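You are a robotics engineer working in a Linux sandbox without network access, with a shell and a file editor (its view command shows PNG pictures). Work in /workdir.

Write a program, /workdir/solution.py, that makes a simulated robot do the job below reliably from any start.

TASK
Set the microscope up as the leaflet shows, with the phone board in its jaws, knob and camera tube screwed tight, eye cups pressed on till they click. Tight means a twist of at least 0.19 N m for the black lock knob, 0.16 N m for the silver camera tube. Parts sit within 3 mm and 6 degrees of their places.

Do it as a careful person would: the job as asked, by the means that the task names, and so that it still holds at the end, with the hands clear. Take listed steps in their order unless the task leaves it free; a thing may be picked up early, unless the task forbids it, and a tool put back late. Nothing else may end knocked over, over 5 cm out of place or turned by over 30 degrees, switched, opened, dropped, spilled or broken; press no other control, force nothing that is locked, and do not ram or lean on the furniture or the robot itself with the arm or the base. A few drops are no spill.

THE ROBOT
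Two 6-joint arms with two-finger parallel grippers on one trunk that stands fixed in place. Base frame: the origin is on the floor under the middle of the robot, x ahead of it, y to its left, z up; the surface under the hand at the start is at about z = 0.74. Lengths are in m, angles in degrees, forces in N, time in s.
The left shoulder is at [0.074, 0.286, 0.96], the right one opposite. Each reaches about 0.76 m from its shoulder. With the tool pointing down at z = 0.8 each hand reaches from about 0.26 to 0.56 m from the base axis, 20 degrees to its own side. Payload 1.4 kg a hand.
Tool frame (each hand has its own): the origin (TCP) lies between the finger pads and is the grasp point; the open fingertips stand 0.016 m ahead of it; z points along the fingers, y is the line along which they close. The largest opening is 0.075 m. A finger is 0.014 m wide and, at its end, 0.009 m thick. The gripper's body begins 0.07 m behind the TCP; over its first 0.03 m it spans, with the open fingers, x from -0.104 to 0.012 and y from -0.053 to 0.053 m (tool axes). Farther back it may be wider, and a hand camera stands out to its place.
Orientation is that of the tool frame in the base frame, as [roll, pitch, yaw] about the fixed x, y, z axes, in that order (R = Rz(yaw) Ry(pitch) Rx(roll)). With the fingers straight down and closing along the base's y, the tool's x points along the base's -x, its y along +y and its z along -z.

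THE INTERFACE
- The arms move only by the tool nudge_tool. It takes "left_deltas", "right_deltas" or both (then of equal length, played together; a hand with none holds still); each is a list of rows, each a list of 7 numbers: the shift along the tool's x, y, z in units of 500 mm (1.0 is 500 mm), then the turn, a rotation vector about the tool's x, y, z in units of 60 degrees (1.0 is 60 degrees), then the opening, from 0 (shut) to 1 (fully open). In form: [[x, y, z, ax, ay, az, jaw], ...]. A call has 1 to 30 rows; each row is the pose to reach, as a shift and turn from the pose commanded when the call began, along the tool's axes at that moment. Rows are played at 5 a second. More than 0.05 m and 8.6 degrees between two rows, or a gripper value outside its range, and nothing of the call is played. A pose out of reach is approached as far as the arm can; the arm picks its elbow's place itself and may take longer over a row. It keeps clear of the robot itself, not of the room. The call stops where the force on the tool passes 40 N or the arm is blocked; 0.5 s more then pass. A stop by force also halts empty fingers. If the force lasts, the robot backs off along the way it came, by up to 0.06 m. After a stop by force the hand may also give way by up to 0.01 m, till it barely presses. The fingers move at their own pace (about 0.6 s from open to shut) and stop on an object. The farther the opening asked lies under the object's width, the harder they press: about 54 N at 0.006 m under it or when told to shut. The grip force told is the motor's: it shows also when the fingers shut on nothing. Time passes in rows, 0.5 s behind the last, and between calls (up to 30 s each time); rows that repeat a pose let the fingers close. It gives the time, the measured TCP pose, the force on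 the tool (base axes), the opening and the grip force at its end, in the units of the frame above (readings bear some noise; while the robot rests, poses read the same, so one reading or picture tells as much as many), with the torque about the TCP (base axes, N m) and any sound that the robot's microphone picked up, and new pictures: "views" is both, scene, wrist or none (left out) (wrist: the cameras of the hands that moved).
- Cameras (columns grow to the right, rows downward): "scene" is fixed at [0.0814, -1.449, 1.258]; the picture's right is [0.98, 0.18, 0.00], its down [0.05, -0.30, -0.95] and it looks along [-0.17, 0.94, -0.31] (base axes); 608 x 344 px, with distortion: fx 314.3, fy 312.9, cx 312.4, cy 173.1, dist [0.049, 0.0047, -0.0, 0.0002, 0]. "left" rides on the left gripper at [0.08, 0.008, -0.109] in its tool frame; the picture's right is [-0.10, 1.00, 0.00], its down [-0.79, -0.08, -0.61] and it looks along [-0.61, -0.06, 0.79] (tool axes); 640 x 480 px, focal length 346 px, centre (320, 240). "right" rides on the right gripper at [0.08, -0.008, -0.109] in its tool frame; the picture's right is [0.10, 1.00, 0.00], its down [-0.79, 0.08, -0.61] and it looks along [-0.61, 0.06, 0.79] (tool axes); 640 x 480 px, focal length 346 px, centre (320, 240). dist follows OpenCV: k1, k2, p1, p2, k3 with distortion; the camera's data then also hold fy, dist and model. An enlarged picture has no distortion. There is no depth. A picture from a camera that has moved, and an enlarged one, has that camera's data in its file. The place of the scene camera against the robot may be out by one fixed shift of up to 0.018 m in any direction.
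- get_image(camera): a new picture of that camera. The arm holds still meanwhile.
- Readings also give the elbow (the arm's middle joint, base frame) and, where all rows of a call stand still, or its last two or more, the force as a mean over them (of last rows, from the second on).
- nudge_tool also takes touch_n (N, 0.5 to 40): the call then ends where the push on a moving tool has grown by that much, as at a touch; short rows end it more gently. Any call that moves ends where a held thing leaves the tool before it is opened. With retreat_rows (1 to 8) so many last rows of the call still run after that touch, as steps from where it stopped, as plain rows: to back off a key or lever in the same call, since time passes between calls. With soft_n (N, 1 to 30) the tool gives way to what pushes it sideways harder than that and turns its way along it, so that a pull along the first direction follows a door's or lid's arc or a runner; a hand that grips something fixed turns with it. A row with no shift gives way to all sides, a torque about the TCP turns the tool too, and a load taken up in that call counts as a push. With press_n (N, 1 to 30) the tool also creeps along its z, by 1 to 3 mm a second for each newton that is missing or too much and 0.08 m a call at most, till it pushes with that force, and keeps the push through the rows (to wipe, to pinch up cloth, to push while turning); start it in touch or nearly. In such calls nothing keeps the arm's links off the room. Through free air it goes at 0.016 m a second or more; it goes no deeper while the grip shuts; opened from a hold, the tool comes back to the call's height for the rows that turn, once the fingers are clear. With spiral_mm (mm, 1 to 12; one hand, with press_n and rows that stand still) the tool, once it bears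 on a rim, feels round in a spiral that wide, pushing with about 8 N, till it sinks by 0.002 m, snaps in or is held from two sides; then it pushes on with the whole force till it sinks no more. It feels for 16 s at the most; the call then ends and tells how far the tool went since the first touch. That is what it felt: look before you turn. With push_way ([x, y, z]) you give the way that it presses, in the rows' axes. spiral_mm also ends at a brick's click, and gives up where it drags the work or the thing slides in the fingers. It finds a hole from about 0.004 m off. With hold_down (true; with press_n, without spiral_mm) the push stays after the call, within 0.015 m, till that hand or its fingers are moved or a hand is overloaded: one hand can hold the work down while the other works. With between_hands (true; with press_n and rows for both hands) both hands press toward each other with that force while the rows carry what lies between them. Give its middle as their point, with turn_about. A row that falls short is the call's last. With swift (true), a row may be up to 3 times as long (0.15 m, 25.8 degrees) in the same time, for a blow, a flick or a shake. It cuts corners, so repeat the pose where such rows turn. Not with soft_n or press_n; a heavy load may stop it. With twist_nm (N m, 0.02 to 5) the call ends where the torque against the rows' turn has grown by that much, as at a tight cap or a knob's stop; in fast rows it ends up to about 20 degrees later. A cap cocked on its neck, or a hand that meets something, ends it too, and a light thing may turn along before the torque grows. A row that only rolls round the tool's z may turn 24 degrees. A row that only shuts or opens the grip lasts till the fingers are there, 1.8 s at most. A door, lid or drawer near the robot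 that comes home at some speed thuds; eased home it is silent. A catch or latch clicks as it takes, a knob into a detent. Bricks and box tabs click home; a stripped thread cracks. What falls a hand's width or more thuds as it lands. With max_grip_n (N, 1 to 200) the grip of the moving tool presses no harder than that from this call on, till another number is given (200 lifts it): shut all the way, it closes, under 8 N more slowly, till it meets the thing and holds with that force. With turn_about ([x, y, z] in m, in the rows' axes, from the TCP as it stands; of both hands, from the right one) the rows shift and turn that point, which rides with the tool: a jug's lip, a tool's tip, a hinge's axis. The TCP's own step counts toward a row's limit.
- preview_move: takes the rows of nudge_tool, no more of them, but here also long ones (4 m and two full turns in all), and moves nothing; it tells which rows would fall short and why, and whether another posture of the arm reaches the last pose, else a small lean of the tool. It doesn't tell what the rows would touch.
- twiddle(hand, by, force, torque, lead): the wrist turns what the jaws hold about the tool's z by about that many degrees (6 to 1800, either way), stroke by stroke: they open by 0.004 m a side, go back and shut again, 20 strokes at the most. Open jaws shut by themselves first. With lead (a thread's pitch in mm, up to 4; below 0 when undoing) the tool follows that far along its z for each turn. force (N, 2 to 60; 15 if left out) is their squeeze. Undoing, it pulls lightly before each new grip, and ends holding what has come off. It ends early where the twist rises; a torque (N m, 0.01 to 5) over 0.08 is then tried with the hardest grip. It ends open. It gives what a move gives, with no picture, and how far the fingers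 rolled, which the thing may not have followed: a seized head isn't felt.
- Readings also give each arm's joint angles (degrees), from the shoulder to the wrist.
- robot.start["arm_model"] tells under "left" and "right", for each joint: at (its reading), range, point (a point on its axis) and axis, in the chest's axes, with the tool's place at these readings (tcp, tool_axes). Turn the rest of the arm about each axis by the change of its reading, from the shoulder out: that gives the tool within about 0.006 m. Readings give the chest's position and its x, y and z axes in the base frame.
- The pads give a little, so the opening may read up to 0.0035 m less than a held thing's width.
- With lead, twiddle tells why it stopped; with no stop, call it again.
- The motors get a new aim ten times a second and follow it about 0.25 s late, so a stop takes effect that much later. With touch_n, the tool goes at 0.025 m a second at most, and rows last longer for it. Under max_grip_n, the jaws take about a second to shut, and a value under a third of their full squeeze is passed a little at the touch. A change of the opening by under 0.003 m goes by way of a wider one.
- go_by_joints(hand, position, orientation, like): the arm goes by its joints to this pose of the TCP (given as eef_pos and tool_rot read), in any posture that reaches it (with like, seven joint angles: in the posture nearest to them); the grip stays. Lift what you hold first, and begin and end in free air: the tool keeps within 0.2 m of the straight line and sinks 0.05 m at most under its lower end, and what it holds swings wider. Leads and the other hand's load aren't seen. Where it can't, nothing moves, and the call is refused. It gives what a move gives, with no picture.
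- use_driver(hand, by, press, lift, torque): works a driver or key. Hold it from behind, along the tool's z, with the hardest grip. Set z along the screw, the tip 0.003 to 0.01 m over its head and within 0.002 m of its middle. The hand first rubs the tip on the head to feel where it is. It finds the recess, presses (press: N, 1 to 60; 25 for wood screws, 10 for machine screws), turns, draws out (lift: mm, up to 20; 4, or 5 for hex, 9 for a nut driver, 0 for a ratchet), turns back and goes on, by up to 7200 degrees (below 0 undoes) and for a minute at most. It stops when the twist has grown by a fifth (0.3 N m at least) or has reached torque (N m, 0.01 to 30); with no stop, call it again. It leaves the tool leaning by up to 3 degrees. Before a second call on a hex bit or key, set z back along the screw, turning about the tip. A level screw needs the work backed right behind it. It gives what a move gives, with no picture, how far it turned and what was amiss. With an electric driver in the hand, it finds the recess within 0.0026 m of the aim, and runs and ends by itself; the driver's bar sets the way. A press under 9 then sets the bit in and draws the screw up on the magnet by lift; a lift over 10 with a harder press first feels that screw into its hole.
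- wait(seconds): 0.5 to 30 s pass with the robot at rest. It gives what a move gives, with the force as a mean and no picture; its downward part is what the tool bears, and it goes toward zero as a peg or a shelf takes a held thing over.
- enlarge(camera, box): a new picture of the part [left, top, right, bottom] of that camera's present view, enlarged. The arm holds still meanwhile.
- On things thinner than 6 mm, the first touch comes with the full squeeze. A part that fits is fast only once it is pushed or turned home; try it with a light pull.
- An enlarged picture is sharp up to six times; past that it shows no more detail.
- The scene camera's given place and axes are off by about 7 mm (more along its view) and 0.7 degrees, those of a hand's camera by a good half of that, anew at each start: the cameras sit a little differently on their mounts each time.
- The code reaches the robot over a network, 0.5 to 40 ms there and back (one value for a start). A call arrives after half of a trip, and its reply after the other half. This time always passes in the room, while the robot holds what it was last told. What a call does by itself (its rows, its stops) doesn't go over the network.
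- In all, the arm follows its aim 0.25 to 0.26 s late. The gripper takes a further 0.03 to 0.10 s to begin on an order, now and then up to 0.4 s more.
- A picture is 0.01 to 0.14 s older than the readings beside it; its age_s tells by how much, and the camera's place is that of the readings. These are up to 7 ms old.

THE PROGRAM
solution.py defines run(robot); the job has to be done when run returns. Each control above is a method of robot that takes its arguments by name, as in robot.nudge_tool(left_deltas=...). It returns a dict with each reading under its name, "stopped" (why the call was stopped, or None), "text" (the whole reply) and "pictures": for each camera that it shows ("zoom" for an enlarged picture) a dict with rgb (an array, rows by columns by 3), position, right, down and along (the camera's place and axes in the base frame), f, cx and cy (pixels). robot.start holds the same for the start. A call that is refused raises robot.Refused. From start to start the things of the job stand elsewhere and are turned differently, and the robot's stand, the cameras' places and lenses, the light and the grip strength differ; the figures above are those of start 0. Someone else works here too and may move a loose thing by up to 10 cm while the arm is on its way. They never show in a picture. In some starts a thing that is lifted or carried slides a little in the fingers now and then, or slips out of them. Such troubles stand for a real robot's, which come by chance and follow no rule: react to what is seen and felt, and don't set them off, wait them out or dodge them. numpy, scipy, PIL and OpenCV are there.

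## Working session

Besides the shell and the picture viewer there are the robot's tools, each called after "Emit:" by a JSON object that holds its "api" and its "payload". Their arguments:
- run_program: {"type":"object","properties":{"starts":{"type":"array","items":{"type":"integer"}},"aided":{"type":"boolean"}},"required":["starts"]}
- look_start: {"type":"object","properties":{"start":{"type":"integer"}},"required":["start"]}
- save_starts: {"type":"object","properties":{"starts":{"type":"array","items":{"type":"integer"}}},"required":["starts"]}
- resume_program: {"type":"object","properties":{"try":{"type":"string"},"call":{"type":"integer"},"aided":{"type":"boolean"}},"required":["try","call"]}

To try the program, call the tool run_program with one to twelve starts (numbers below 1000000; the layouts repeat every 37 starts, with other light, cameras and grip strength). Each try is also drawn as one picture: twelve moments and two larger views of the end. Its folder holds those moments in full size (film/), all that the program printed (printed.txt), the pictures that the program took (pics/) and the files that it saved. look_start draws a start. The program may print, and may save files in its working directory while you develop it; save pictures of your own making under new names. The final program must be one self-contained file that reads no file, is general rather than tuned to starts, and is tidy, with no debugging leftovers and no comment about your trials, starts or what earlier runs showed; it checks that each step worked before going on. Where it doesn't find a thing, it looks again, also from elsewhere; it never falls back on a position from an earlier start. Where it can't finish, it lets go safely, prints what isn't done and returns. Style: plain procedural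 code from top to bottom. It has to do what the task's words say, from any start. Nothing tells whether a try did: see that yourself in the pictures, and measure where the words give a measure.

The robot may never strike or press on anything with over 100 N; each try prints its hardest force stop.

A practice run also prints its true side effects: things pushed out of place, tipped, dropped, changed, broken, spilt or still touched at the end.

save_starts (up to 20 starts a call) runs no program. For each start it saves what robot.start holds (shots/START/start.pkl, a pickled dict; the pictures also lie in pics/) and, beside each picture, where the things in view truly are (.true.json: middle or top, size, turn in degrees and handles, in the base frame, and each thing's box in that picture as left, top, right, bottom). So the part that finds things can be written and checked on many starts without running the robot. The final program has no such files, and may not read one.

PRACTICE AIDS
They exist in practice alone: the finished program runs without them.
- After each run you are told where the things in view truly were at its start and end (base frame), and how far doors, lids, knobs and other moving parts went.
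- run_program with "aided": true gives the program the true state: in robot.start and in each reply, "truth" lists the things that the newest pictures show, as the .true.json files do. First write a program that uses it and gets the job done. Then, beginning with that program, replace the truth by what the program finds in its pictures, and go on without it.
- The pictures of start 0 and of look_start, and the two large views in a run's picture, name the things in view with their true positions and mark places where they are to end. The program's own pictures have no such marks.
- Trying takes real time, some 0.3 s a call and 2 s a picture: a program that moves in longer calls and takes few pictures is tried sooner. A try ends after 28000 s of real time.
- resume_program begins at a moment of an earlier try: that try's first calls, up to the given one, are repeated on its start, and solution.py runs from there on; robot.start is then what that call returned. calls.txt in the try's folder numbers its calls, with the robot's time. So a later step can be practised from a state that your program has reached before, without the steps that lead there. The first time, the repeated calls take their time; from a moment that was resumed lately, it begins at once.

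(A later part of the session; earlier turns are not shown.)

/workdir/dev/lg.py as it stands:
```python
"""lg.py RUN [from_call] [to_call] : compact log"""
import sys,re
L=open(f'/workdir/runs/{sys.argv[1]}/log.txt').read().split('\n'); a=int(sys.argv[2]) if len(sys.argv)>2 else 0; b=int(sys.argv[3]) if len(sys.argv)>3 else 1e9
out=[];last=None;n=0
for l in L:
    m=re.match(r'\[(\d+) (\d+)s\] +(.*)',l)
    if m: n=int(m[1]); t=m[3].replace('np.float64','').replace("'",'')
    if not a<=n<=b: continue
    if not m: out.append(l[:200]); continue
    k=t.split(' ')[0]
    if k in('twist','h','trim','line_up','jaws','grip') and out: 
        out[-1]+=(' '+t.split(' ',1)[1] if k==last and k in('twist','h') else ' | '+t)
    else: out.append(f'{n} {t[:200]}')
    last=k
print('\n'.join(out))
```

```bash
cd /workdir && python dev/lg.py 046_start30 | cut -c1-220 | head -150
```

```text
37 FOUND base 295.1 -166.4 773.0 tilt 0
53 FOUND tray 313.6 105.0 750.5 tilt 0
53 FOUND arm 434.6 -551.1 765.0 tilt 0
53 FOUND body 337.5 -340.6 802.0 tilt 0
53 FOUND carton 726.7 355.3 825.0 tilt 0
53 FOUND box 390.8 533.3 775.5 tilt 0
53 FOUND plate 210.7 -376.8 745.0 tilt 0
53 FOUND knob 472.2 -423.3 749.0 tilt 0
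53 FOUND jaw 445.4 -89.0 753.5 tilt 0
53 FOUND sleeve 501.0 -353.7 764.0 tilt 0
53 FOUND column 514.9 -16.5 817.0 tilt 0
53 FOUND board 211.4 -503.5 754.0 tilt 0
53 FOUND cup 496.4 350.9 747.5 tilt 0
53 FOUND tube 320.0 319.6 757.0 tilt 0
53 FOUND lamp 529.5 -208.7 749.0 tilt 90
53 FOUND camera 528.7 -93.2 768.0 tilt 0
53 FOUND eyepiece 522.7 241.5 766.0 tilt 0
53 FOUND jaw 503.4 87.5 750.0 tilt 89
53 FOUND eyepiece 233.4 315.1 766.0 tilt 0
53 FOUND lamp 439.6 114.6 749.0 tilt 91
53 FOUND cup 490.1 127.6 747.5 tilt 0
58 look 
60 look 
62 look 
62 guesses jaw 3 3 0.70/1 0.47/99 0.42/21 0.38/81 0.33/53
62 FOUND jaw 445.2 -89.7 753.5 tilt 0
62 look jaw 0.76/0.5 [0.5 1.3 -0.1 | -0.1 0.1 0.1]
62 look jaw 0.66/0.7 [-1.1 -0.3 0.3 | -0.1 0.1 -0.2]
62 look jaw 0.78/0.8 [-0.1 -1.5 0.2 | -0.1 0.0 0.0]
64 look 
66 look 
68 look 
68 guesses lamp 3 3 0.60/90 0.52*/91 0.32/89 0.32*/88 0.31/90
68 FOUND lamp 529.7 -211.3 749.0 tilt 90
68 look lamp 0.63/0.7 [1.3 -0.1 1.8 | 0.4 -1.4 0.3]
68 look lamp 0.61/1.3 [-0.6 1.0 -0.9 | -0.3 0.8 -0.2]
68 look lamp 0.69/1.1 [-0.2 -0.5 -2.2 | -0.0 0.4 0.1]
73 look 
75 look 
77 look 
77 guesses jaw 3 3 0.77/89 0.46/89 0.35/94 0.30/96 0.29/33
77 FOUND jaw 503.7 88.2 750.0 tilt 89
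77 look jaw 0.77/0.3 [0.3 -0.5 -0.7 | 0.1 -0.4 0.3]
77 look jaw 0.69/0.6 [0.4 0.5 -0.3 | 0.2 -0.1 -0.0]
77 look jaw 0.73/1.3 [0.8 0.9 0.7 | -0.2 0.5 -0.0]
79 look 
81 look 
83 look 
83 guesses lamp 3 3 0.60/91 0.50*/90 0.42/90 0.40*/97 0.37/90
83 FOUND lamp 440.2 114.6 749.0 tilt 91
83 look lamp 0.65/1.1 [-0.8 -3.1 -0.7 | -0.2 1.3 1.4]
83 look lamp 0.60/1.3 [0.1 1.7 0.8 | -0.2 -0.5 -0.3]
83 look lamp 0.64/1.3 [0.2 1.6 0.0 | -0.1 -0.6 -0.0]
83 STATE s0 missing []
83 MOVE plate None
83 SWAP False
83 MOVE plate None
83 SHOVE plate (right, 95.3 -55.0 0.0, atop, 7)
87 look plate 0.91/0.4 [0.6 0.5 0.0 | 0.0 0.0 -0.0]
88 follow 32.0 off(world) 1.2 -1.1 0.0 ang 0.2 F -0.1 -1.7 1.7
89 follow 5.0 off(world) 3.0 -2.1 1.2 ang 1.0 F -1.0 0.1 11.4
91 follow 117.0 off(world) -6.6 4.9 1.0 ang 1.7 F -5.2 2.9 4.3
92 follow 41.9 off(world) -1.3 0.2 -0.4 ang 0.6 F 3.5 -1.1 -2.2
92 FIND AGAIN plate
94 look 
96 look 
98 look 
98 guesses plate 3 3 0.84/1 0.69/179 0.46/179 0.42/170
98 FOUND plate 296.9 -428.1 745.0 tilt 0
98 look plate 0.94/0.6 [1.6 0.7 0.2 | 0.1 -0.1 0.1]
98 look plate 0.89/1.2 [-1.3 -0.8 0.4 | -0.2 -0.1 -0.2]
98 look plate 0.84/0.8 [0.8 -1.2 0.3 | -0.0 -0.0 0.1]
98 MOVE plate (right, (2.42), 296.9 -427.2 rest 0, tilt, 8, -40.8 28.4 127.9 26.6 84.3 65.7)
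100 look plate 0.92/0.4 [-0.6 0.2 0.2 | 0.0 -0.0 -0.2]
101 follow 37.0 off(world) 0.2 -1.4 0.2 ang 0.3 F -0.3 -0.7 1.2 | jaws 54.9 59.5
103 follow 30.0 off(world) -1.5 1.1 -1.1 ang 0.5 F -0.7 0.2 -3.5 | grip (0.83, slid, 2.9)
104 look plate 0.84/1.0 [0.6 0.1 -0.1 | -0.1 0.2 0.1]
104 MOVE plate (right, (0.37), goal, tilt, 7, 48.0 21.3 131.8 31.0 94.5 -40.7) | grip (0.81, slid, 0.6)
107 look base 0.80/1.9 | line_up miss 1.53
114 follow 8.2 off(world) 0.5 1.1 5.1 ang 0.3 F -0.7 0.2 9.5 | h -0.9 -0.9 -0.9 | jaws 66.9 0.0
116 follow 45.0 off(world) -0.4 -1.1 0.0 ang 0.3 F 0.3 -1.4 -2.8
117 look plate 0.92/0.8 [-0.1 0.2 1.1 | -0.2 -0.4 -0.2]
117 STATE s1 after plate
117 MOVE jaw (right, (3.06), 444.9 -90.1 rest 0, tilt, 30, 33.2 36.7 108.4 9.4 108.6 39.4)
119 look jaw 0.71/0.5 [-0.4 -0.0 -0.0 | 0.0 -0.2 0.2]
120 follow 37.0 off(world) -1.6 0.3 -0.9 ang 0.4 F -4.1 -2.2 1.7 | jaws 45.0 59.2
122 follow 30.0 off(world) -1.2 -0.4 -2.7 ang 0.2 F -0.5 -0.4 -2.7 | grip (0.80, slid, 3.0)
123 look jaw 0.79/1.0 [-0.8 -0.1 0.5 | -0.3 0.1 -0.1]
123 MOVE jaw (right, (0.48), goal, tilt, 29, 32.4 4.7 149.6 8.1 64.5 -52.4) | grip (0.67, slid, 0.8)
125 look base 0.88/1.7 ; plate 0.93/1.1 | line_up miss 0.31
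129 follow 11.0 off(world) -0.2 0.8 3.3 ang 0.3 F -0.9 -1.8 8.8 | h -0.7 -0.7 -0.7
130 follow 3.3 off(world) -0.2 0.8 5.1 ang 0.3 F -2.1 -2.6 11.4 | h -0.9 | jaws 56.9 0.4
132 follow 45.0 off(world) -0.4 -0.1 -0.5 ang 0.5 F 0.4 1.1 -3.6
133 look jaw 0.83/0.9 [-0.4 0.6 0.2 | -0.2 1.1 0.3]
133 MOVE jaw (left, (14.09), 492.2 80.4 rest 88, tilt, 7, 18.5 65.0 55.2 57.5 84.1 80.4)
139 look jaw 0.81/0.2 [0.0 0.0 -0.2 | 0.0 -0.0 0.0]
140 follow 37.0 off(world) 0.4 1.1 6.7 ang 0.2 F -1.3 1.4 4.4 | trim -1.8 -1.2 6.0 jolt 0.0 | trim -1.5 -0.4 5.8 jolt 0.3 | trim -1.7 -1.9 5.9 jolt 0.7 | trim -1.4 -1.2 5.7 jolt 1.0
145 follow 45.0 off(world) -0.9 -0.1 0.5 ang 0.3 F -1.0 -0.3 -3.3
145 PRINT Trying again: the fingers did not get round the jaw.
145 MOVE jaw (left, (14.28), 492.2 80.3 rest 88, tilt, 32, 19.5 66.5 52.6 62.2 58.9 -94.3)
148 look jaw 0.67/1.3 [-0.0 -2.5 -0.5 | -1.7 0.2 0.1]
149 follow 37.0 off(world) -0.9 -0.9 -0.0 ang 0.4 F 1.1 0.1 4.2 | jaws 46.3 58.1
151 follow 30.0 off(world) -0.2 1.3 -0.7 ang 0.2 F 0.3 -0.3 -2.0 | grip (0.22, slid, 6.0) | grip (0.26, slid, 4.2)
152 look jaw 0.17/0.6 [-0.1 0.0 -1.5 | 0.0 1.7 -0.0]
152 MOVE jaw (left, (5.64), 372.1 56.9 rest 43, tilt, 16, 37.7 62.3 59.1 71.0 88.8 7.4) | grip (0.16, slid, 1.1) | grip (0.20, slid, 4.8)
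154 look 
155 follow 23.0 off(world) 5.5 -3.7 12.1 ang 1.9 F 1.0 0.2 7.6 | jaws 56.2 0.0
157 follow 45.0 off(world) 0.4 1.2 -0.5 ang 0.3 F -7.7 5.6 -0.2
158 look jaw 0.15/3.4 [-4.5 -4.6 -4.3 | -0.4 0.0 0.5]
158 FIND AGAIN jaw
160 look 
162 look 
164 look 
164 guesses jaw 3 3 0.70/43 0.46/3 0.45/83 0.29/38 0.19/4
164 FOUND jaw 380.2 54.0 771.2 tilt 43
164 look jaw 0.79/0.4 [-0.8 0.6 -0.3 | 0.1 0.0 -0.4]
164 look jaw 0.65/0.8 [0.0 -1.0 0.3 | -0.6 0.1 -0.0]
164 look jaw 0.61/0.9 [0.9 -0.4 0.3 | 0.3 -0.1 0.3]
164 MOVE jaw (right, (2.32), 385.4 46.1 rest 42, tilt, 5, 54.6 61.8 54.6 63.7 94.6 -65.6)
170 look jaw 0.82/0.2 [0.0 -0.3 0.1 | 0.1 -0.0 -0.1]
171 follow 37.0 off(world) 1.2 1.1 0.4 ang 0.3 F -0.2 0.5 1.8 | jaws 44.9 58.8
173 follow 30.0 off(world) -1.5 -1.4 -2.6 ang 0.6 F 0.1 0.3 -3.2 | grip (0.86, slid, 3.3)
174 look jaw 0.86/1.8 [-0.2 -0.0 -1.4 | 0.1 -0.2 -0.0]
174 MOVE jaw (right, (0.46), goal, tilt, 37, 5.7 3.3 152.9 20.4 52.9 -81.8) | grip (0.81, slid, 1.0)
176 look base 0.74/1.0 ; plate 0.76/1.0 | line_up miss 0.66
181 follow 11.0 off(world) 0.4 0.1 4.2 ang 0.2 F -3.4 -1.5 10.0 | h 0.2 0.2 0.2
182 follow 4.2 off(world) 0.5 0.3 6.0 ang 0.4 F -3.1 -2.3 14.5 | h -0.0 | jaws 57.1 0.0
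184 follow 45.0 off(world) -1.1 0.3 0.0 ang 0.3 F -0.4 0.7 -2.1
185 look jaw 0.91/0.4 [0.3 -0.1 0.2 | -0.1 -0.3 -0.1]
185 STATE s2 after jaw
185 MOVE board (right, (7.51), 210.7 -504.7 rest 0, tilt, 0, -56.7 24.8 129.0 24.9 91.8 25.7)
188 look board 0.81/0.3 [-0.1 -0.3 0.1 | -0.0 -0.1 0.2]
189 follow 37.0 off(world) 0.1 -1.3 -0.0 ang 0.7 F 1.4 -0.1 2.1 | jaws 35.1 22.8
191 follow 30.0 off(world) -0.5 2.6 -0.3 ang 0.5 F 0.2 0.7 -3.0 | grip (0.68, slid, 1.1)
192 look board 0.65/0.6 [-0.5 -0.1 -0.1 | 0.0 -0.1 -0.0]
192 MOVE board (right, (6.21), 211.4 -503.5 rest 0, tilt, 0, -44.3 16.2 144.1 18.8 90.8 -112.1) | grip (0.65, slid, 0.3)
195 look 
196 follow 23.0 off(world) 0.3 -0.4 3.4 ang 0.4 F -1.4 0.3 7.1 | jaws 47.1 0.0
198 follow 45.0 off(world) -1.0 1.8 -0.5 ang 0.2 F -0.3 -1.1 -4.0
199 look board 0.73/0.6 [0.6 0.5 0.2 | 0.1 -0.2 -0.1]
199 MOVE board (right, (2.15), 211.0 -503.4 rest 0, tilt, 7, -57.0 19.2 136.9 18.2 97.1 55.0)
202 look board 0.73/0.4 [-0.3 0.1 0.1 | 0.1 0.2 -0.0]
203 follow 37.0 off(world) 0.1 -0.7 0.2 ang 0.4 F 1.5 0.3 2.0 | jaws 35.1 23.4
205 follow 30.0 off(world) 0.2 2.1 -0.4 ang 0.3 F -0.1 0.3 -3.4 | grip (0.75, slid, 2.2)
206 look board 0.75/0.7 [-0.7 0.1 0.3 | 0.0 0.2 -0.0]
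206 MOVE board (right, (0.51), goal, tilt, 8, 39.9 10.2 140.7 23.5 83.5 -48.3) | grip (0.66, slid, 0.3)
209 look base 0.78/0.9 ; plate 0.62/1.1 | line_up miss 0.45
214 follow 11.0 off(world) -0.2 -0.1 3.8 ang 0.6 F 0.2 -0.7 5.8 | h -0.2 -0.2 -0.2
215 follow 3.8 off(world) -0.1 -0.1 5.5 ang 0.5 F -0.6 -1.2 9.4 | h -0.5 | jaws 46.8 0.3
217 follow 45.0 off(world) -0.3 -1.1 -0.0 ang 0.3 F -0.3 0.3 -3.1
```

```bash
cd /workdir && python dev/lg.py 046_start30 217 420 | cut -c1-200 | grep -v "^[0-9]* look $" | head -150; ls runs/046_start30 | head -30; ls runs/046_start30/film
```

```text
217 follow 45.0 off(world) -0.3 -1.1 -0.0 ang 0.3 F -0.3 0.3 -3.1
218 look board 0.45/0.4 [-0.2 0.1 0.1 | -0.1 0.1 0.7]
220 look board 0.55/1.3 [-0.2 -0.3 2.2 | 0.6 4.0 0.6]
220 MOVE board (right, (1.74), 244.1 -166.4 rest 3, tilt, 11, 38.0 6.9 143.4 21.6 80.8 -50.4)
222 look board 0.52/1.1 [-0.2 0.5 0.1 | -0.2 0.0 -0.1]
223 follow 37.0 off(world) 1.5 0.3 0.6 ang 0.4 F 1.4 -1.3 2.1 | jaws 35.0 22.4
225 follow 39.0 off(world) 0.1 -1.0 -0.3 ang 0.3 F -0.1 0.5 -3.7 | grip (0.73, slid, 3.3)
226 look board 0.57/0.9 [0.4 0.0 -0.6 | -0.0 -0.3 -0.0]
226 MOVE board (right, (0.31), goal, tilt, 8, 40.2 9.9 140.5 23.8 83.6 -48.2) | grip (0.68, slid, 2.2)
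228 look base 0.78/1.1 ; plate 0.65/0.9 ; board 0.69/1.9 [0.9 0.0 -1.2 | -0.0 -4.1 -0.0] | line_up miss 0.64
232 follow 11.0 off(world) -0.0 -0.1 4.5 ang 0.3 F -0.7 -0.6 8.3 | h 0.5 0.5 0.5
233 follow 4.5 off(world) 0.2 -0.2 6.3 ang 0.3 F -1.9 -1.5 11.2 | h 0.3 | jaws 46.8 0.1
235 follow 45.0 off(world) -0.8 0.4 0.7 ang 0.3 F 0.0 0.2 -3.1
236 look board 0.45/0.9 [-0.5 0.5 0.7 | 0.3 -0.3 0.2]
236 STATE s3 after board
236 MOVE lamp None
236 MOVE lamp None
236 SWAP False
236 MOVE lamp (right, (21.96), 562.0 -181.7 rest 89, tilt, 7, 12.8 64.9 54.1 54.1 85.8 -43.3)
236 PUT ASIDE tube
236 MOVE tube (left, (0.41), 319.6 318.6 rest 0, tilt, 0, -4.9 26.4 126.9 23.5 91.2 9.7)
241 look tube 0.69/0.7 [0.2 0.1 0.1 | -0.0 0.3 0.4]
242 follow 37.0 off(world) 0.6 -0.2 -0.7 ang 0.2 F -0.3 -0.2 1.8 | jaws 32.8 58.9
244 follow 30.0 off(world) -0.2 -0.3 -0.2 ang 0.4 F 0.0 0.1 -1.8 | grip (0.66, slid, 1.2)
245 look tube 0.65/0.6 [-0.1 -0.2 0.2 | -0.1 0.1 0.0]
245 MOVE tube (left, (0.07), goal, tilt, 0, 49.5 35.3 104.5 36.2 90.0 4.5) | grip (0.63, slid, 0.6)
248 follow 23.0 off(world) -0.1 0.1 1.9 ang 0.2 F 1.1 0.6 5.2 | jaws 44.8 0.0
250 follow 45.0 off(world) -1.0 1.2 0.2 ang 0.2 F -0.3 0.1 -2.7
251 look tube 0.61/0.5 [-0.6 0.3 -0.0 | -0.2 0.0 -0.0]
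251 MOVE lamp (right, (13.94), 562.0 -181.7 rest 89, tilt, 7, 12.1 63.0 57.9 52.3 85.8 -44.0)
251 MOVE lamp (left, (19.71), 432.1 156.9 rest 89, tilt, 8, 26.5 48.8 84.8 37.4 84.9 -35.5)
256 look lamp 0.58/0.4 [0.1 -1.0 0.0 | -0.2 0.0 -0.1]
257 follow 37.0 off(world) -1.0 -0.6 -0.7 ang 0.3 F -0.1 -1.2 1.9 | jaws 16.6 58.6
259 follow 30.0 off(world) -2.0 -1.3 -2.2 ang 0.5 F -0.6 0.0 -2.5 | grip (0.58, slid, 1.5) | grip (0.62, slid, 2.5)
260 look lamp 0.57/1.2 [0.5 0.0 0.4 | 0.3 0.1 -0.3]
260 MOVE lamp (right, (12.11), 406.2 71.3 rest 90, tilt, 7, 47.6 57.9 62.2 51.7 91.9 20.7) | grip (0.57, slid, 0.6) | grip (0.59, slid, 0.8)
263 follow 23.0 off(world) 1.0 -0.2 2.5 ang 0.3 F 0.5 -0.3 4.8 | jaws 28.6 0.1
265 follow 45.0 off(world) -0.5 -1.7 -1.5 ang 0.4 F 0.3 -1.9 -2.6
266 look lamp 0.56/0.8 [0.0 1.1 -0.7 | 0.2 0.0 -0.1]
266 MOVE lamp (left, (8.12), 409.3 69.3 rest 89, tilt, 45, 52.9 36.6 109.2 22.2 135.3 79.2)
271 look lamp 0.48/0.9 [0.1 1.1 -0.6 | 1.2 -0.1 0.4]
272 follow 37.0 off(world) 0.0 0.7 0.2 ang 0.2 F -0.6 -0.2 2.1 | jaws 16.4 58.6
274 follow 30.0 off(world) 0.2 -0.1 0.4 ang 0.3 F 0.3 0.5 -3.0 | grip (0.60, slid, 2.2) | grip (0.63, slid, 2.7)
275 look lamp 0.59/2.1 [1.8 0.2 -0.1 | 0.6 -0.9 0.1]
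275 MOVE lamp (left, (5.39), 381.3 196.6 rest 0, tilt, 44, -9.4 34.1 129.0 13.8 46.1 90.9) | grip (0.53, slid, 1.6) | grip (0.49, slid, 1.1)
277 look tray 0.86/1.4 [-1.3 1.0 -0.6 | 0.1 0.1 0.1] ; lamp 0.52/1.0 [-1.0 0.1 -0.0 | 0.2 1.2 -0.3] | line_up miss 0.95
280 follow 11.0 off(world) -0.9 0.2 0.7 ang 0.5 F -2.2 -1.0 2.9 | h -1.2 -1.2 -1.2
281 follow 2.8 off(world) -0.9 0.2 1.2 ang 0.4 F -2.2 -0.9 1.9 | h -4.7 | jaws 28.7 0.1
283 follow 45.0 off(world) 0.1 -0.4 0.3 ang 0.1 F 0.2 -1.7 -1.5
284 look lamp 0.57/2.4 [-0.5 1.2 -5.6 | 3.1 0.9 0.1]
284 MOVE lamp (left, (0.71), 382.1 197.1 rest 3, tilt, 18, 19.9 22.1 124.3 14.7 100.4 29.0)
286 look lamp 0.69/1.5 [-0.3 0.6 1.5 | 0.2 -0.4 -0.6]
287 follow 37.0 off(world) -1.8 -0.5 -0.5 ang 0.5 F -4.1 0.1 -0.3 | jaws 16.8 58.4
289 follow 40.9 off(world) 0.4 -0.6 0.4 ang 0.9 F -0.3 1.0 -2.8 | grip (0.63, slid, 3.1)
290 look tray 0.87/1.3 [0.9 0.5 0.9 | 0.1 -0.1 -0.6] ; lamp 0.61/1.5 [0.2 1.2 0.6 | 1.0 0.1 0.1]
290 MOVE lamp (left, (0.22), goal, tilt, 14, 58.3 47.1 76.0 45.5 102.2 60.1) | grip (0.56, slid, 0.2) | grip (0.59, slid, 0.8)
292 look base 0.76/1.1 | line_up miss 0.84
295 follow 11.0 off(world) 1.3 -0.4 -0.0 ang 0.2 F 0.2 -0.3 1.5 | h 4.0 4.0 4.0
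296 follow 8.0 off(world) 1.2 -0.2 5.7 ang 0.1 F 1.3 -2.0 8.1 | h -0.3 | jaws 28.6 0.0
298 follow 45.0 off(world) -0.8 -0.0 -0.9 ang 0.6 F 1.0 0.9 -2.0
299 look lamp 0.62/2.2 [1.2 0.6 -0.4 | 3.2 -1.0 1.3]
299 MOVE lamp (left, (24.93), 431.9 156.9 rest 89, tilt, 9, 25.4 50.8 81.4 40.7 82.4 -35.6)
301 look lamp 0.51/0.3 [-0.0 -0.4 -0.4 | -0.4 -0.0 -0.0]
302 follow 37.0 off(world) 0.0 -0.2 -0.1 ang 0.2 F 1.7 0.4 0.7 | jaws 16.6 59.0
304 follow 30.0 off(world) 0.1 0.9 -0.7 ang 0.2 F 0.3 -0.2 -2.4 | grip (0.59, slid, 2.7) | grip (0.57, slid, 4.3)
305 look lamp 0.59/0.7 [1.0 0.0 1.5 | 0.2 -1.8 -0.0]
305 MOVE lamp (left, (16.82), 422.5 423.6 rest 90, tilt, 6, -8.6 36.2 108.6 32.5 85.6 -98.4) | grip (0.60, slid, 0.4)
308 follow 23.0 off(world) 0.1 0.1 2.6 ang 0.1 F 1.0 0.1 4.3 | jaws 28.7 0.1
310 follow 45.0 off(world) -1.1 -0.8 -0.6 ang 0.2 F -0.2 -0.2 -2.6
311 look lamp 0.60/1.4 [0.5 -1.2 -2.1 | -0.9 -0.3 -0.3]
311 MOVE lamp (left, (13.79), 421.9 425.6 rest 89, tilt, 37, -1.7 37.4 110.8 27.5 128.7 89.1)
314 look lamp 0.57/0.9 [0.2 0.7 -0.7 | 1.4 -0.1 0.3]
315 follow 37.0 off(world) 0.0 -0.8 -0.6 ang 0.2 F 0.0 -0.7 1.8 | jaws 16.5 58.8
317 follow 30.0 off(world) -0.6 -0.4 -0.1 ang 0.2 F -0.3 0.4 -2.4 | grip (0.55, slid, 2.8) | grip (0.56, slid, 3.0)
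318 look lamp 0.54/1.4 [-0.8 0.4 -1.1 | 0.3 0.2 0.2]
318 MOVE lamp (left, (10.79), 381.9 195.2 rest 0, tilt, 53, -11.4 39.5 127.4 13.3 38.1 86.8) | grip (0.56, slid, 1.1) | grip (0.56, slid, 1.6)
320 look tray 0.93/0.6 [-0.2 0.6 -0.2 | 0.1 0.0 0.1] | line_up miss 0.94
324 follow 11.0 off(world) 0.5 -0.1 1.8 ang 0.8 F -1.7 -0.2 2.1 | h -0.1 -0.1 -0.1
325 follow 3.9 off(world) -0.5 -0.6 1.1 ang 0.7 F -2.1 -0.1 2.5 | h -4.8 | jaws 28.6 0.1
327 follow 45.0 off(world) 0.3 -0.4 0.3 ang 0.3 F 0.3 -1.3 -2.6
328 look lamp 0.57/1.8 [0.2 0.7 -5.1 | 2.6 0.4 -0.4]
328 MOVE lamp (left, (5.92), 382.2 195.0 rest 2, tilt, 25, 21.8 19.2 131.3 4.1 103.6 28.8)
330 look lamp 0.67/1.5 [-0.5 0.4 1.2 | 0.1 -0.5 -0.5]
331 follow 37.0 off(world) -0.7 0.2 0.0 ang 0.2 F -3.7 0.5 2.0 | jaws 16.6 58.6
333 follow 40.9 off(world) 0.7 -0.8 0.1 ang 0.9 F -0.2 1.5 -3.1 | grip (0.62, slid, 3.2)
334 look tray 0.95/1.3 [0.2 0.5 0.8 | 0.0 -0.2 -0.5] ; lamp 0.60/1.4 [-0.1 1.7 0.6 | 0.8 0.2 -0.0]
334 MOVE lamp (left, (5.53), 407.9 36.5 rest 0, tilt, 22, 40.1 38.2 96.8 26.2 106.5 47.6) | grip (0.53, slid, 0.3) | grip (0.53, slid, 0.3)
336 look tray 0.94/1.1 [0.8 -1.0 0.0 | -0.1 -0.1 0.0] | line_up miss 0.44
339 follow 11.0 off(world) -1.8 -0.4 13.0 ang 0.7 F -1.4 1.0 8.7 | h 11.0 11.0 11.0
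340 follow 17.4 off(world) -1.5 0.1 -3.0 ang 0.6 F 2.2 -1.9 -1.2 | grip (0.51, slid, 0.4) | grip (0.49, slid, 0.4)
341 look tray 0.94/2.4 [-0.0 1.3 1.1 | 0.2 -0.1 0.2] | line_up miss 0.53
344 follow 11.0 off(world) -0.6 -0.1 -0.6 ang 0.6 F 0.5 0.7 1.6 | h -2.6 -2.6 -2.6
345 follow 1.4 off(world) -0.5 -0.2 1.8 ang 0.6 F -1.3 0.7 1.5 | h -4.2 | jaws 28.8 0.1
347 follow 45.0 off(world) 2.7 -2.2 2.3 ang 0.7 F 1.6 -0.6 -2.7
348 look lamp 0.67/2.2 [0.8 -0.5 -6.5 | 3.1 -0.2 -0.8]
348 MOVE lamp (right, (0.86), 407.5 35.8 rest 2, tilt, 18, 44.8 50.2 75.5 38.4 100.3 38.7)
353 look lamp 0.63/0.9 [-0.5 -0.3 -0.1 | -0.1 0.0 0.2]
354 follow 37.0 off(world) -1.3 0.5 -0.0 ang 0.5 F -5.0 -4.9 1.1 | jaws 16.8 59.4
356 follow 40.9 off(world) -0.6 -1.2 -2.7 ang 1.1 F -0.2 -0.1 -2.2 | grip (0.60, slid, 8.2) | grip (0.60, slid, 8.2)
357 look tray 0.95/1.3 [-0.2 -0.5 1.1 | 0.1 0.1 0.2] ; lamp 0.60/0.9 [0.4 5.2 2.4 | 4.1 -0.5 -0.0]
357 MOVE lamp (right, (0.2), goal, tilt, 10, 13.5 11.6 134.4 22.8 91.8 14.5) | grip (0.57, slid, 0.1) | grip (0.57, slid, 0.2)
359 look base 0.78/1.1 | line_up miss 0.83
361 follow 11.0 off(world) 1.0 0.7 0.3 ang 0.6 F -1.1 2.6 2.4 | h 4.3 4.3 4.3
362 follow 8.3 off(world) 0.8 0.7 5.1 ang 0.7 F -1.3 0.6 8.2 | h -0.8 | jaws 28.4 0.1
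364 follow 45.0 off(world) -1.5 -0.7 -0.5 ang 0.4 F 0.8 -0.2 -3.1
365 look lamp 0.72/1.9 [0.8 -0.1 -1.7 | 1.9 -0.9 1.8]
365 STATE s4 after lamp
365 MOVE sleeve (right, (1.43), 499.8 -355.0 rest 0, tilt, 22, 6.3 42.9 100.0 29.7 111.5 -104.1)
365 MOVE body (right, (0.43), 336.9 -342.4 rest 0, tilt, 0, -18.6 18.8 123.9 36.6 90.3 69.1)
365 MOVE tube (right, (0.54), 278.9 46.9 rest 0, tilt, 0, 51.7 44.7 86.9 47.0 89.0 70.0)
365 MOVE camera (right, (0.45), 528.5 -94.9 rest 0, tilt, 15, 23.4 60.2 57.6 45.9 89.0 2.0)
365 MOVE column (right, (0.84), 515.1 -18.4 rest 0, tilt, 23, 33.1 59.1 43.0 59.2 104.2 42.3)
367 look column 0.36/2.1 [-3.8 2.0 -1.3 | 0.2 0.7 -2.0]
367 PRINT Trying again: the column is not where it was.
367 FIND AGAIN column
373 guesses column 3 3 0.34*/87 0.33*/89 0.27/90 0.25/90 0.25/90
379 guesses column 3 3  | grip None | grip (0.72, slid, 0.3) | grip (0.79, slid, 0.1) | grip (0.80, slid, 0.4) | grip (0.80, slid, 0.2)
415 guesses column 2 16 0.36/90 0.29/91 0.23/92 0.14/90 0.12/90
415 FOUND column 533.7 -25.7 752.0 tilt 90
calls.txt
f4.pkl
film
film.png
log.txt
pics
printed.txt
rec.pkl
s0.pkl
s1.pkl
s2.pkl
s3.pkl
s4.pkl
s5.pkl
search164.pkl
search373.pkl
search379.pkl
search415.pkl
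search421.pkl
search427.pkl
search436.pkl
search450.pkl
search53.pkl
search62.pkl
search68.pkl
search77.pkl
search83.pkl
search98.pkl
solution.py
truth.pkl
00_0s.png
01_40s.png
02_66s.png
03_117s.png
04_217s.png
05_333s.png
06_427s.png
07_588s.png
08_826s.png
09_1084s.png
10_1204s.png
11_1348s.png
```

View /workdir/runs/046_start30/film.png

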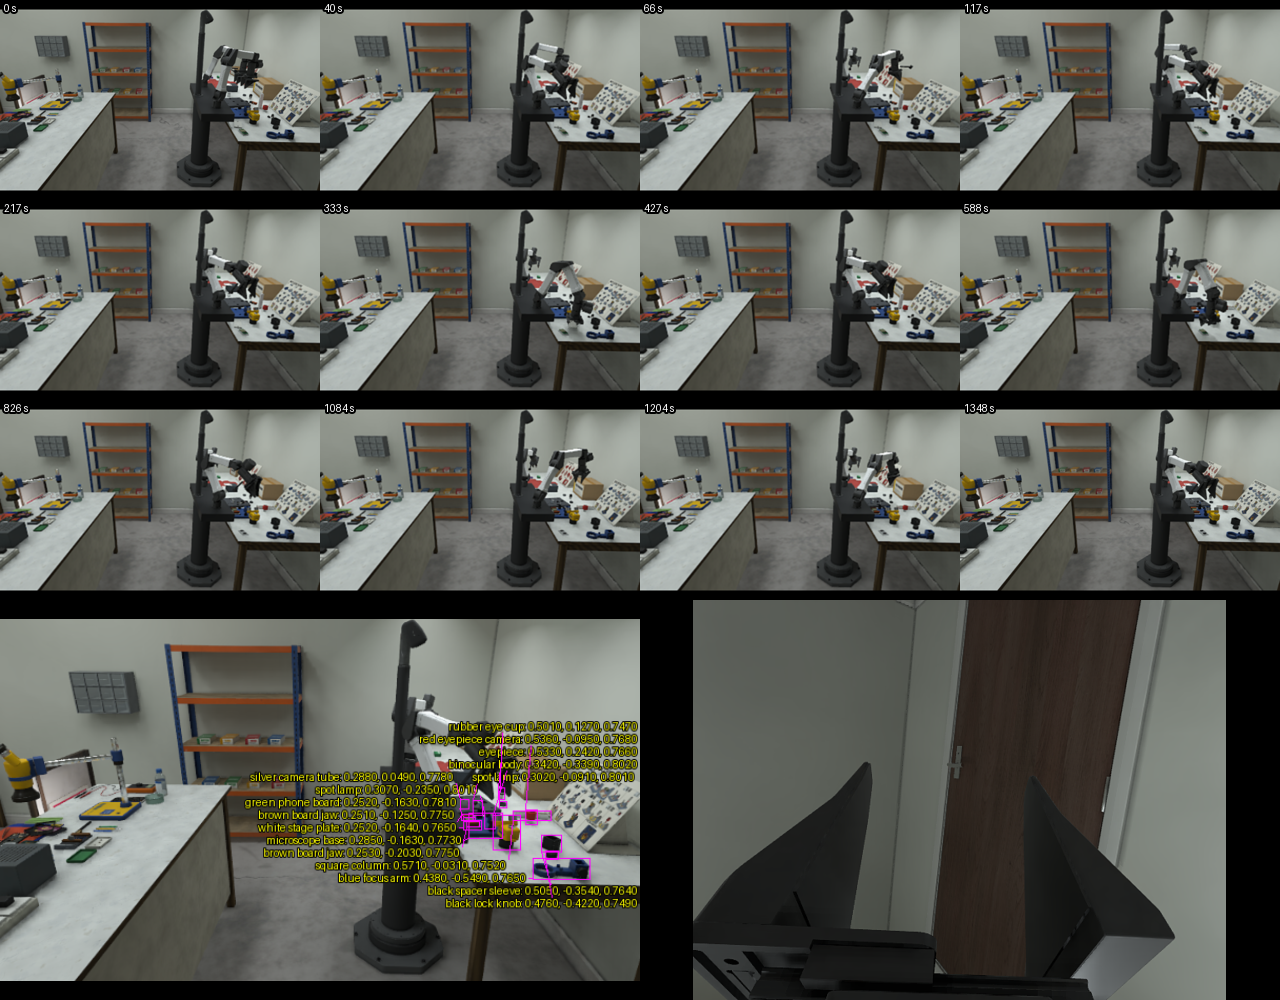

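```bash
cd /workdir && cat dev/sh.py; ls runs/046_start30/v*.pkl | tr '\n' ' ' | sed 's#runs/046_start30/##g'; ls runs/046_start30/pics | wc -l; python dev/lg.py 046_start30 415 520 | cut -c1-200 | grep -v "^[0-9]* look $" | head -70
```

```text
"""sh.py [-w|-m|-z] S:n S:n .. (run prefix from env R): views with belief after study"""
import sys; sys.path.insert(0,'/workdir/dev')
from show import *
a=sys.argv[1:]; box=(0,0,640,480)
if a[0][0]=='-': box={'-m':(140,70,500,340),'-z':(200,130,440,310),'-w':box}[a[0]]; a=a[1:]
ims=[]
for x in a:
    s,n=x.split(':'); raw=n.endswith('r'); n=n.rstrip('r'); run=s if 'start' in s else f"{os.environ['R']}_start{s}"
    v,w=load_view(run,n); study(w,v,[t for t in w['things'] if t['on'] and not t['fitted']])
    ims.append((x,overlay(v,w,1 if box[2]==640 else 2,box,not raw)))
tile(ims,min(len(ims),3),400)
v100.pkl v104.pkl v107.pkl v117.pkl v119.pkl v123.pkl v125.pkl v133.pkl v139.pkl v148.pkl v152.pkl v154.pkl v158.pkl v160.pkl v162.pkl v164.pkl v170.pkl v174.pkl v176.pkl v185.pkl v188.pkl v192.pkl v195.pkl v199.pkl v202.pkl v206.pkl v209.pkl v218.pkl v220.pkl v222.pkl v226.pkl v228.pkl v236.pkl v241.pkl v245.pkl v247.pkl v251.pkl v256.pkl v260.pkl v262.pkl v266.pkl v271.pkl v275.pkl v277.pkl v284.pkl v286.pkl v290.pkl v292.pkl v299.pkl v301.pkl v305.pkl v307.pkl v311.pkl v314.pkl v318.pkl v320.pkl v328.pkl v330.pkl v334.pkl v336.pkl v341.pkl v348.pkl v353.pkl v357.pkl v359.pkl v365.pkl v367.pkl v369.pkl v371.pkl v373.pkl v375.pkl v377.pkl v379.pkl v417.pkl v419.pkl v421.pkl v423.pkl v425.pkl v427.pkl v432.pkl v434.pkl v436.pkl v440.pkl v446.pkl v448.pkl v450.pkl v58.pkl v60.pkl v62.pkl v64.pkl v66.pkl v68.pkl v73.pkl v75.pkl v77.pkl v79.pkl v81.pkl v83.pkl v87.pkl v94.pkl v96.pkl v98.pkl 286
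415 grip None | grip (0.72, slid, 0.3) | grip (0.79, slid, 0.1) | grip (0.80, slid, 0.4) | grip (0.80, slid, 0.2)
415 guesses column 2 16 0.36/90 0.29/91 0.23/92 0.14/90 0.12/90
415 FOUND column 533.7 -25.7 752.0 tilt 90
421 guesses column 3 3 0.37/92 0.35*/91 0.34/89 0.31*/83 0.31*/89
427 guesses column 3 3 0.34*/89 0.30/92 0.28/90 0.26*/98 0.24/90
436 guesses column 3 3 0.53*/97 0.51*/80 0.47/92 0.46/88 0.46/92
436 FOUND column 180.8 116.2 770.9 tilt 97
436 look column None
436 look column None
436 look column 0.71/0.5 [-2.4 -1.1 0.1 | 0.2 1.9 0.8]
436 MOVE column None
436 SWAP False
436 MOVE column None
436 SHOVE column (left, -0.0 -110.0 0.0, , 29)
437 SHORT r as the arm can: row 22 (row 22: the arm would meet the robots body; short by 0.01 m and 7.0 degrees)
437 FAR -3.1 6.6 2.5 -4.0 1.3 16.7 None
440 look column 0.91/2.3 [-2.5 6.3 1.8 | 0.5 0.4 -0.3]
441 follow 32.0 off(world) -1.2 0.9 -0.1 ang 0.3 F 0.9 0.5 2.8
443 follow 110.0 off(world) -0.2 0.4 -0.3 ang 0.2 F -2.0 2.4 1.1
444 follow 43.4 off(world) -0.6 -0.1 -0.3 ang 0.2 F 2.4 -1.6 -2.3
444 FIND AGAIN column
450 guesses column 3 3 0.41/89 0.37*/86 0.29*/90 0.29/87 0.28/88
450 FOUND column 187.4 39.8 752.0 tilt 89
450 look column 0.85/0.8 [2.4 -0.2 -2.1 | -0.3 0.3 -0.1]
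450 look column None
450 look column 0.56/2.5 [-4.6 -0.3 -0.8 | -0.4 -0.4 -0.5]
450 MOVE column None
450 SWAP False
450 MOVE column None
450 SHOVE column None
450 PRINT Trying again: no way was found to bring the column to its place.
450 MOVE column None
450 SWAP False
450 MOVE column None
450 SHOVE column None
450 PRINT Trying again: no way was found to bring the column to its place.
450 MOVE column None
450 SWAP False
450 MOVE column None
450 SHOVE column None
450 PRINT Trying again: no way was found to bring the column to its place.
450 MOVE column None
450 SWAP False
450 MOVE column None
450 SHOVE column None
450 FAILED column Trouble(no way was found to bring the column to its place)
456 STATE s5 after failed column
```

```bash
cd /workdir && R=046 python dev/sh.py 30:170 30:256 30:301 30:353 30:367 30:369 30:371 30:373 30:417
```

```text
(no output)
```

View /workdir/tmp/a.png

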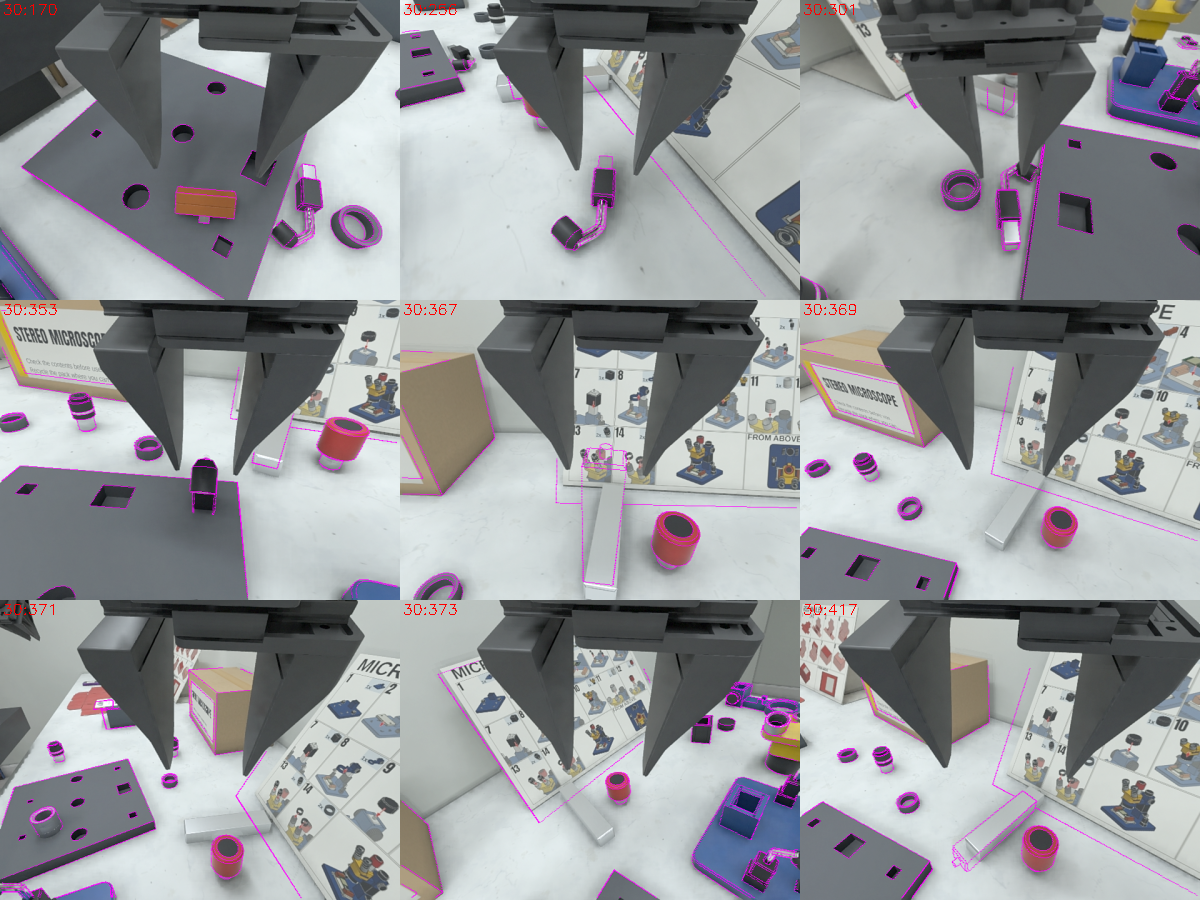

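```bash
cd /workdir && R=046 python dev/sh.py 30:119 30:123 30:139 30:148 30:152 30:158 30:160 30:162 30:164; grep -n "thud\|heard" runs/046_start30/log.txt | head; sed -n 130,175p runs/046_start30/calls.txt | cut -c1-200
```

```text
130 402.9 s nudge_tool
131 404.2 s nudge_tool
132 406.6 s nudge_tool
133 407.5 s nudge_tool
134 427.0 s nudge_tool
135 428.3 s nudge_tool
136 429.7 s go_by_joints
137 436.3 s nudge_tool
138 437.2 s nudge_tool
139 438.1 s nudge_tool
140 442.3 s nudge_tool
141 443.2 s nudge_tool
142 444.6 s nudge_tool
143 446.0 s nudge_tool
144 447.3 s nudge_tool
145 450.1 s nudge_tool
146 467.6 s nudge_tool
147 469.7 s nudge_tool
148 470.7 s nudge_tool
149 475.1 s nudge_tool
150 476.6 s nudge_tool
151 479.2 s nudge_tool
152 480.1 s nudge_tool
153 492.4 s nudge_tool
154 493.3 s nudge_tool
155 497.4 s nudge_tool
156 498.8 s nudge_tool
157 501.1 s nudge_tool
158 502.1 s nudge_tool
159 505.0 s nudge_tool
160 505.9 s nudge_tool
161 509.4 s nudge_tool
162 510.4 s nudge_tool
163 515.3 s nudge_tool
164 516.2 s nudge_tool
165 530.0 s nudge_tool
166 531.3 s nudge_tool
167 532.6 s go_by_joints
168 538.3 s nudge_tool
169 542.6 s nudge_tool
170 543.5 s nudge_tool
171 547.7 s nudge_tool
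172 549.2 s nudge_tool
173 551.8 s nudge_tool
174 552.7 s nudge_tool
175 558.4 s nudge_tool
```

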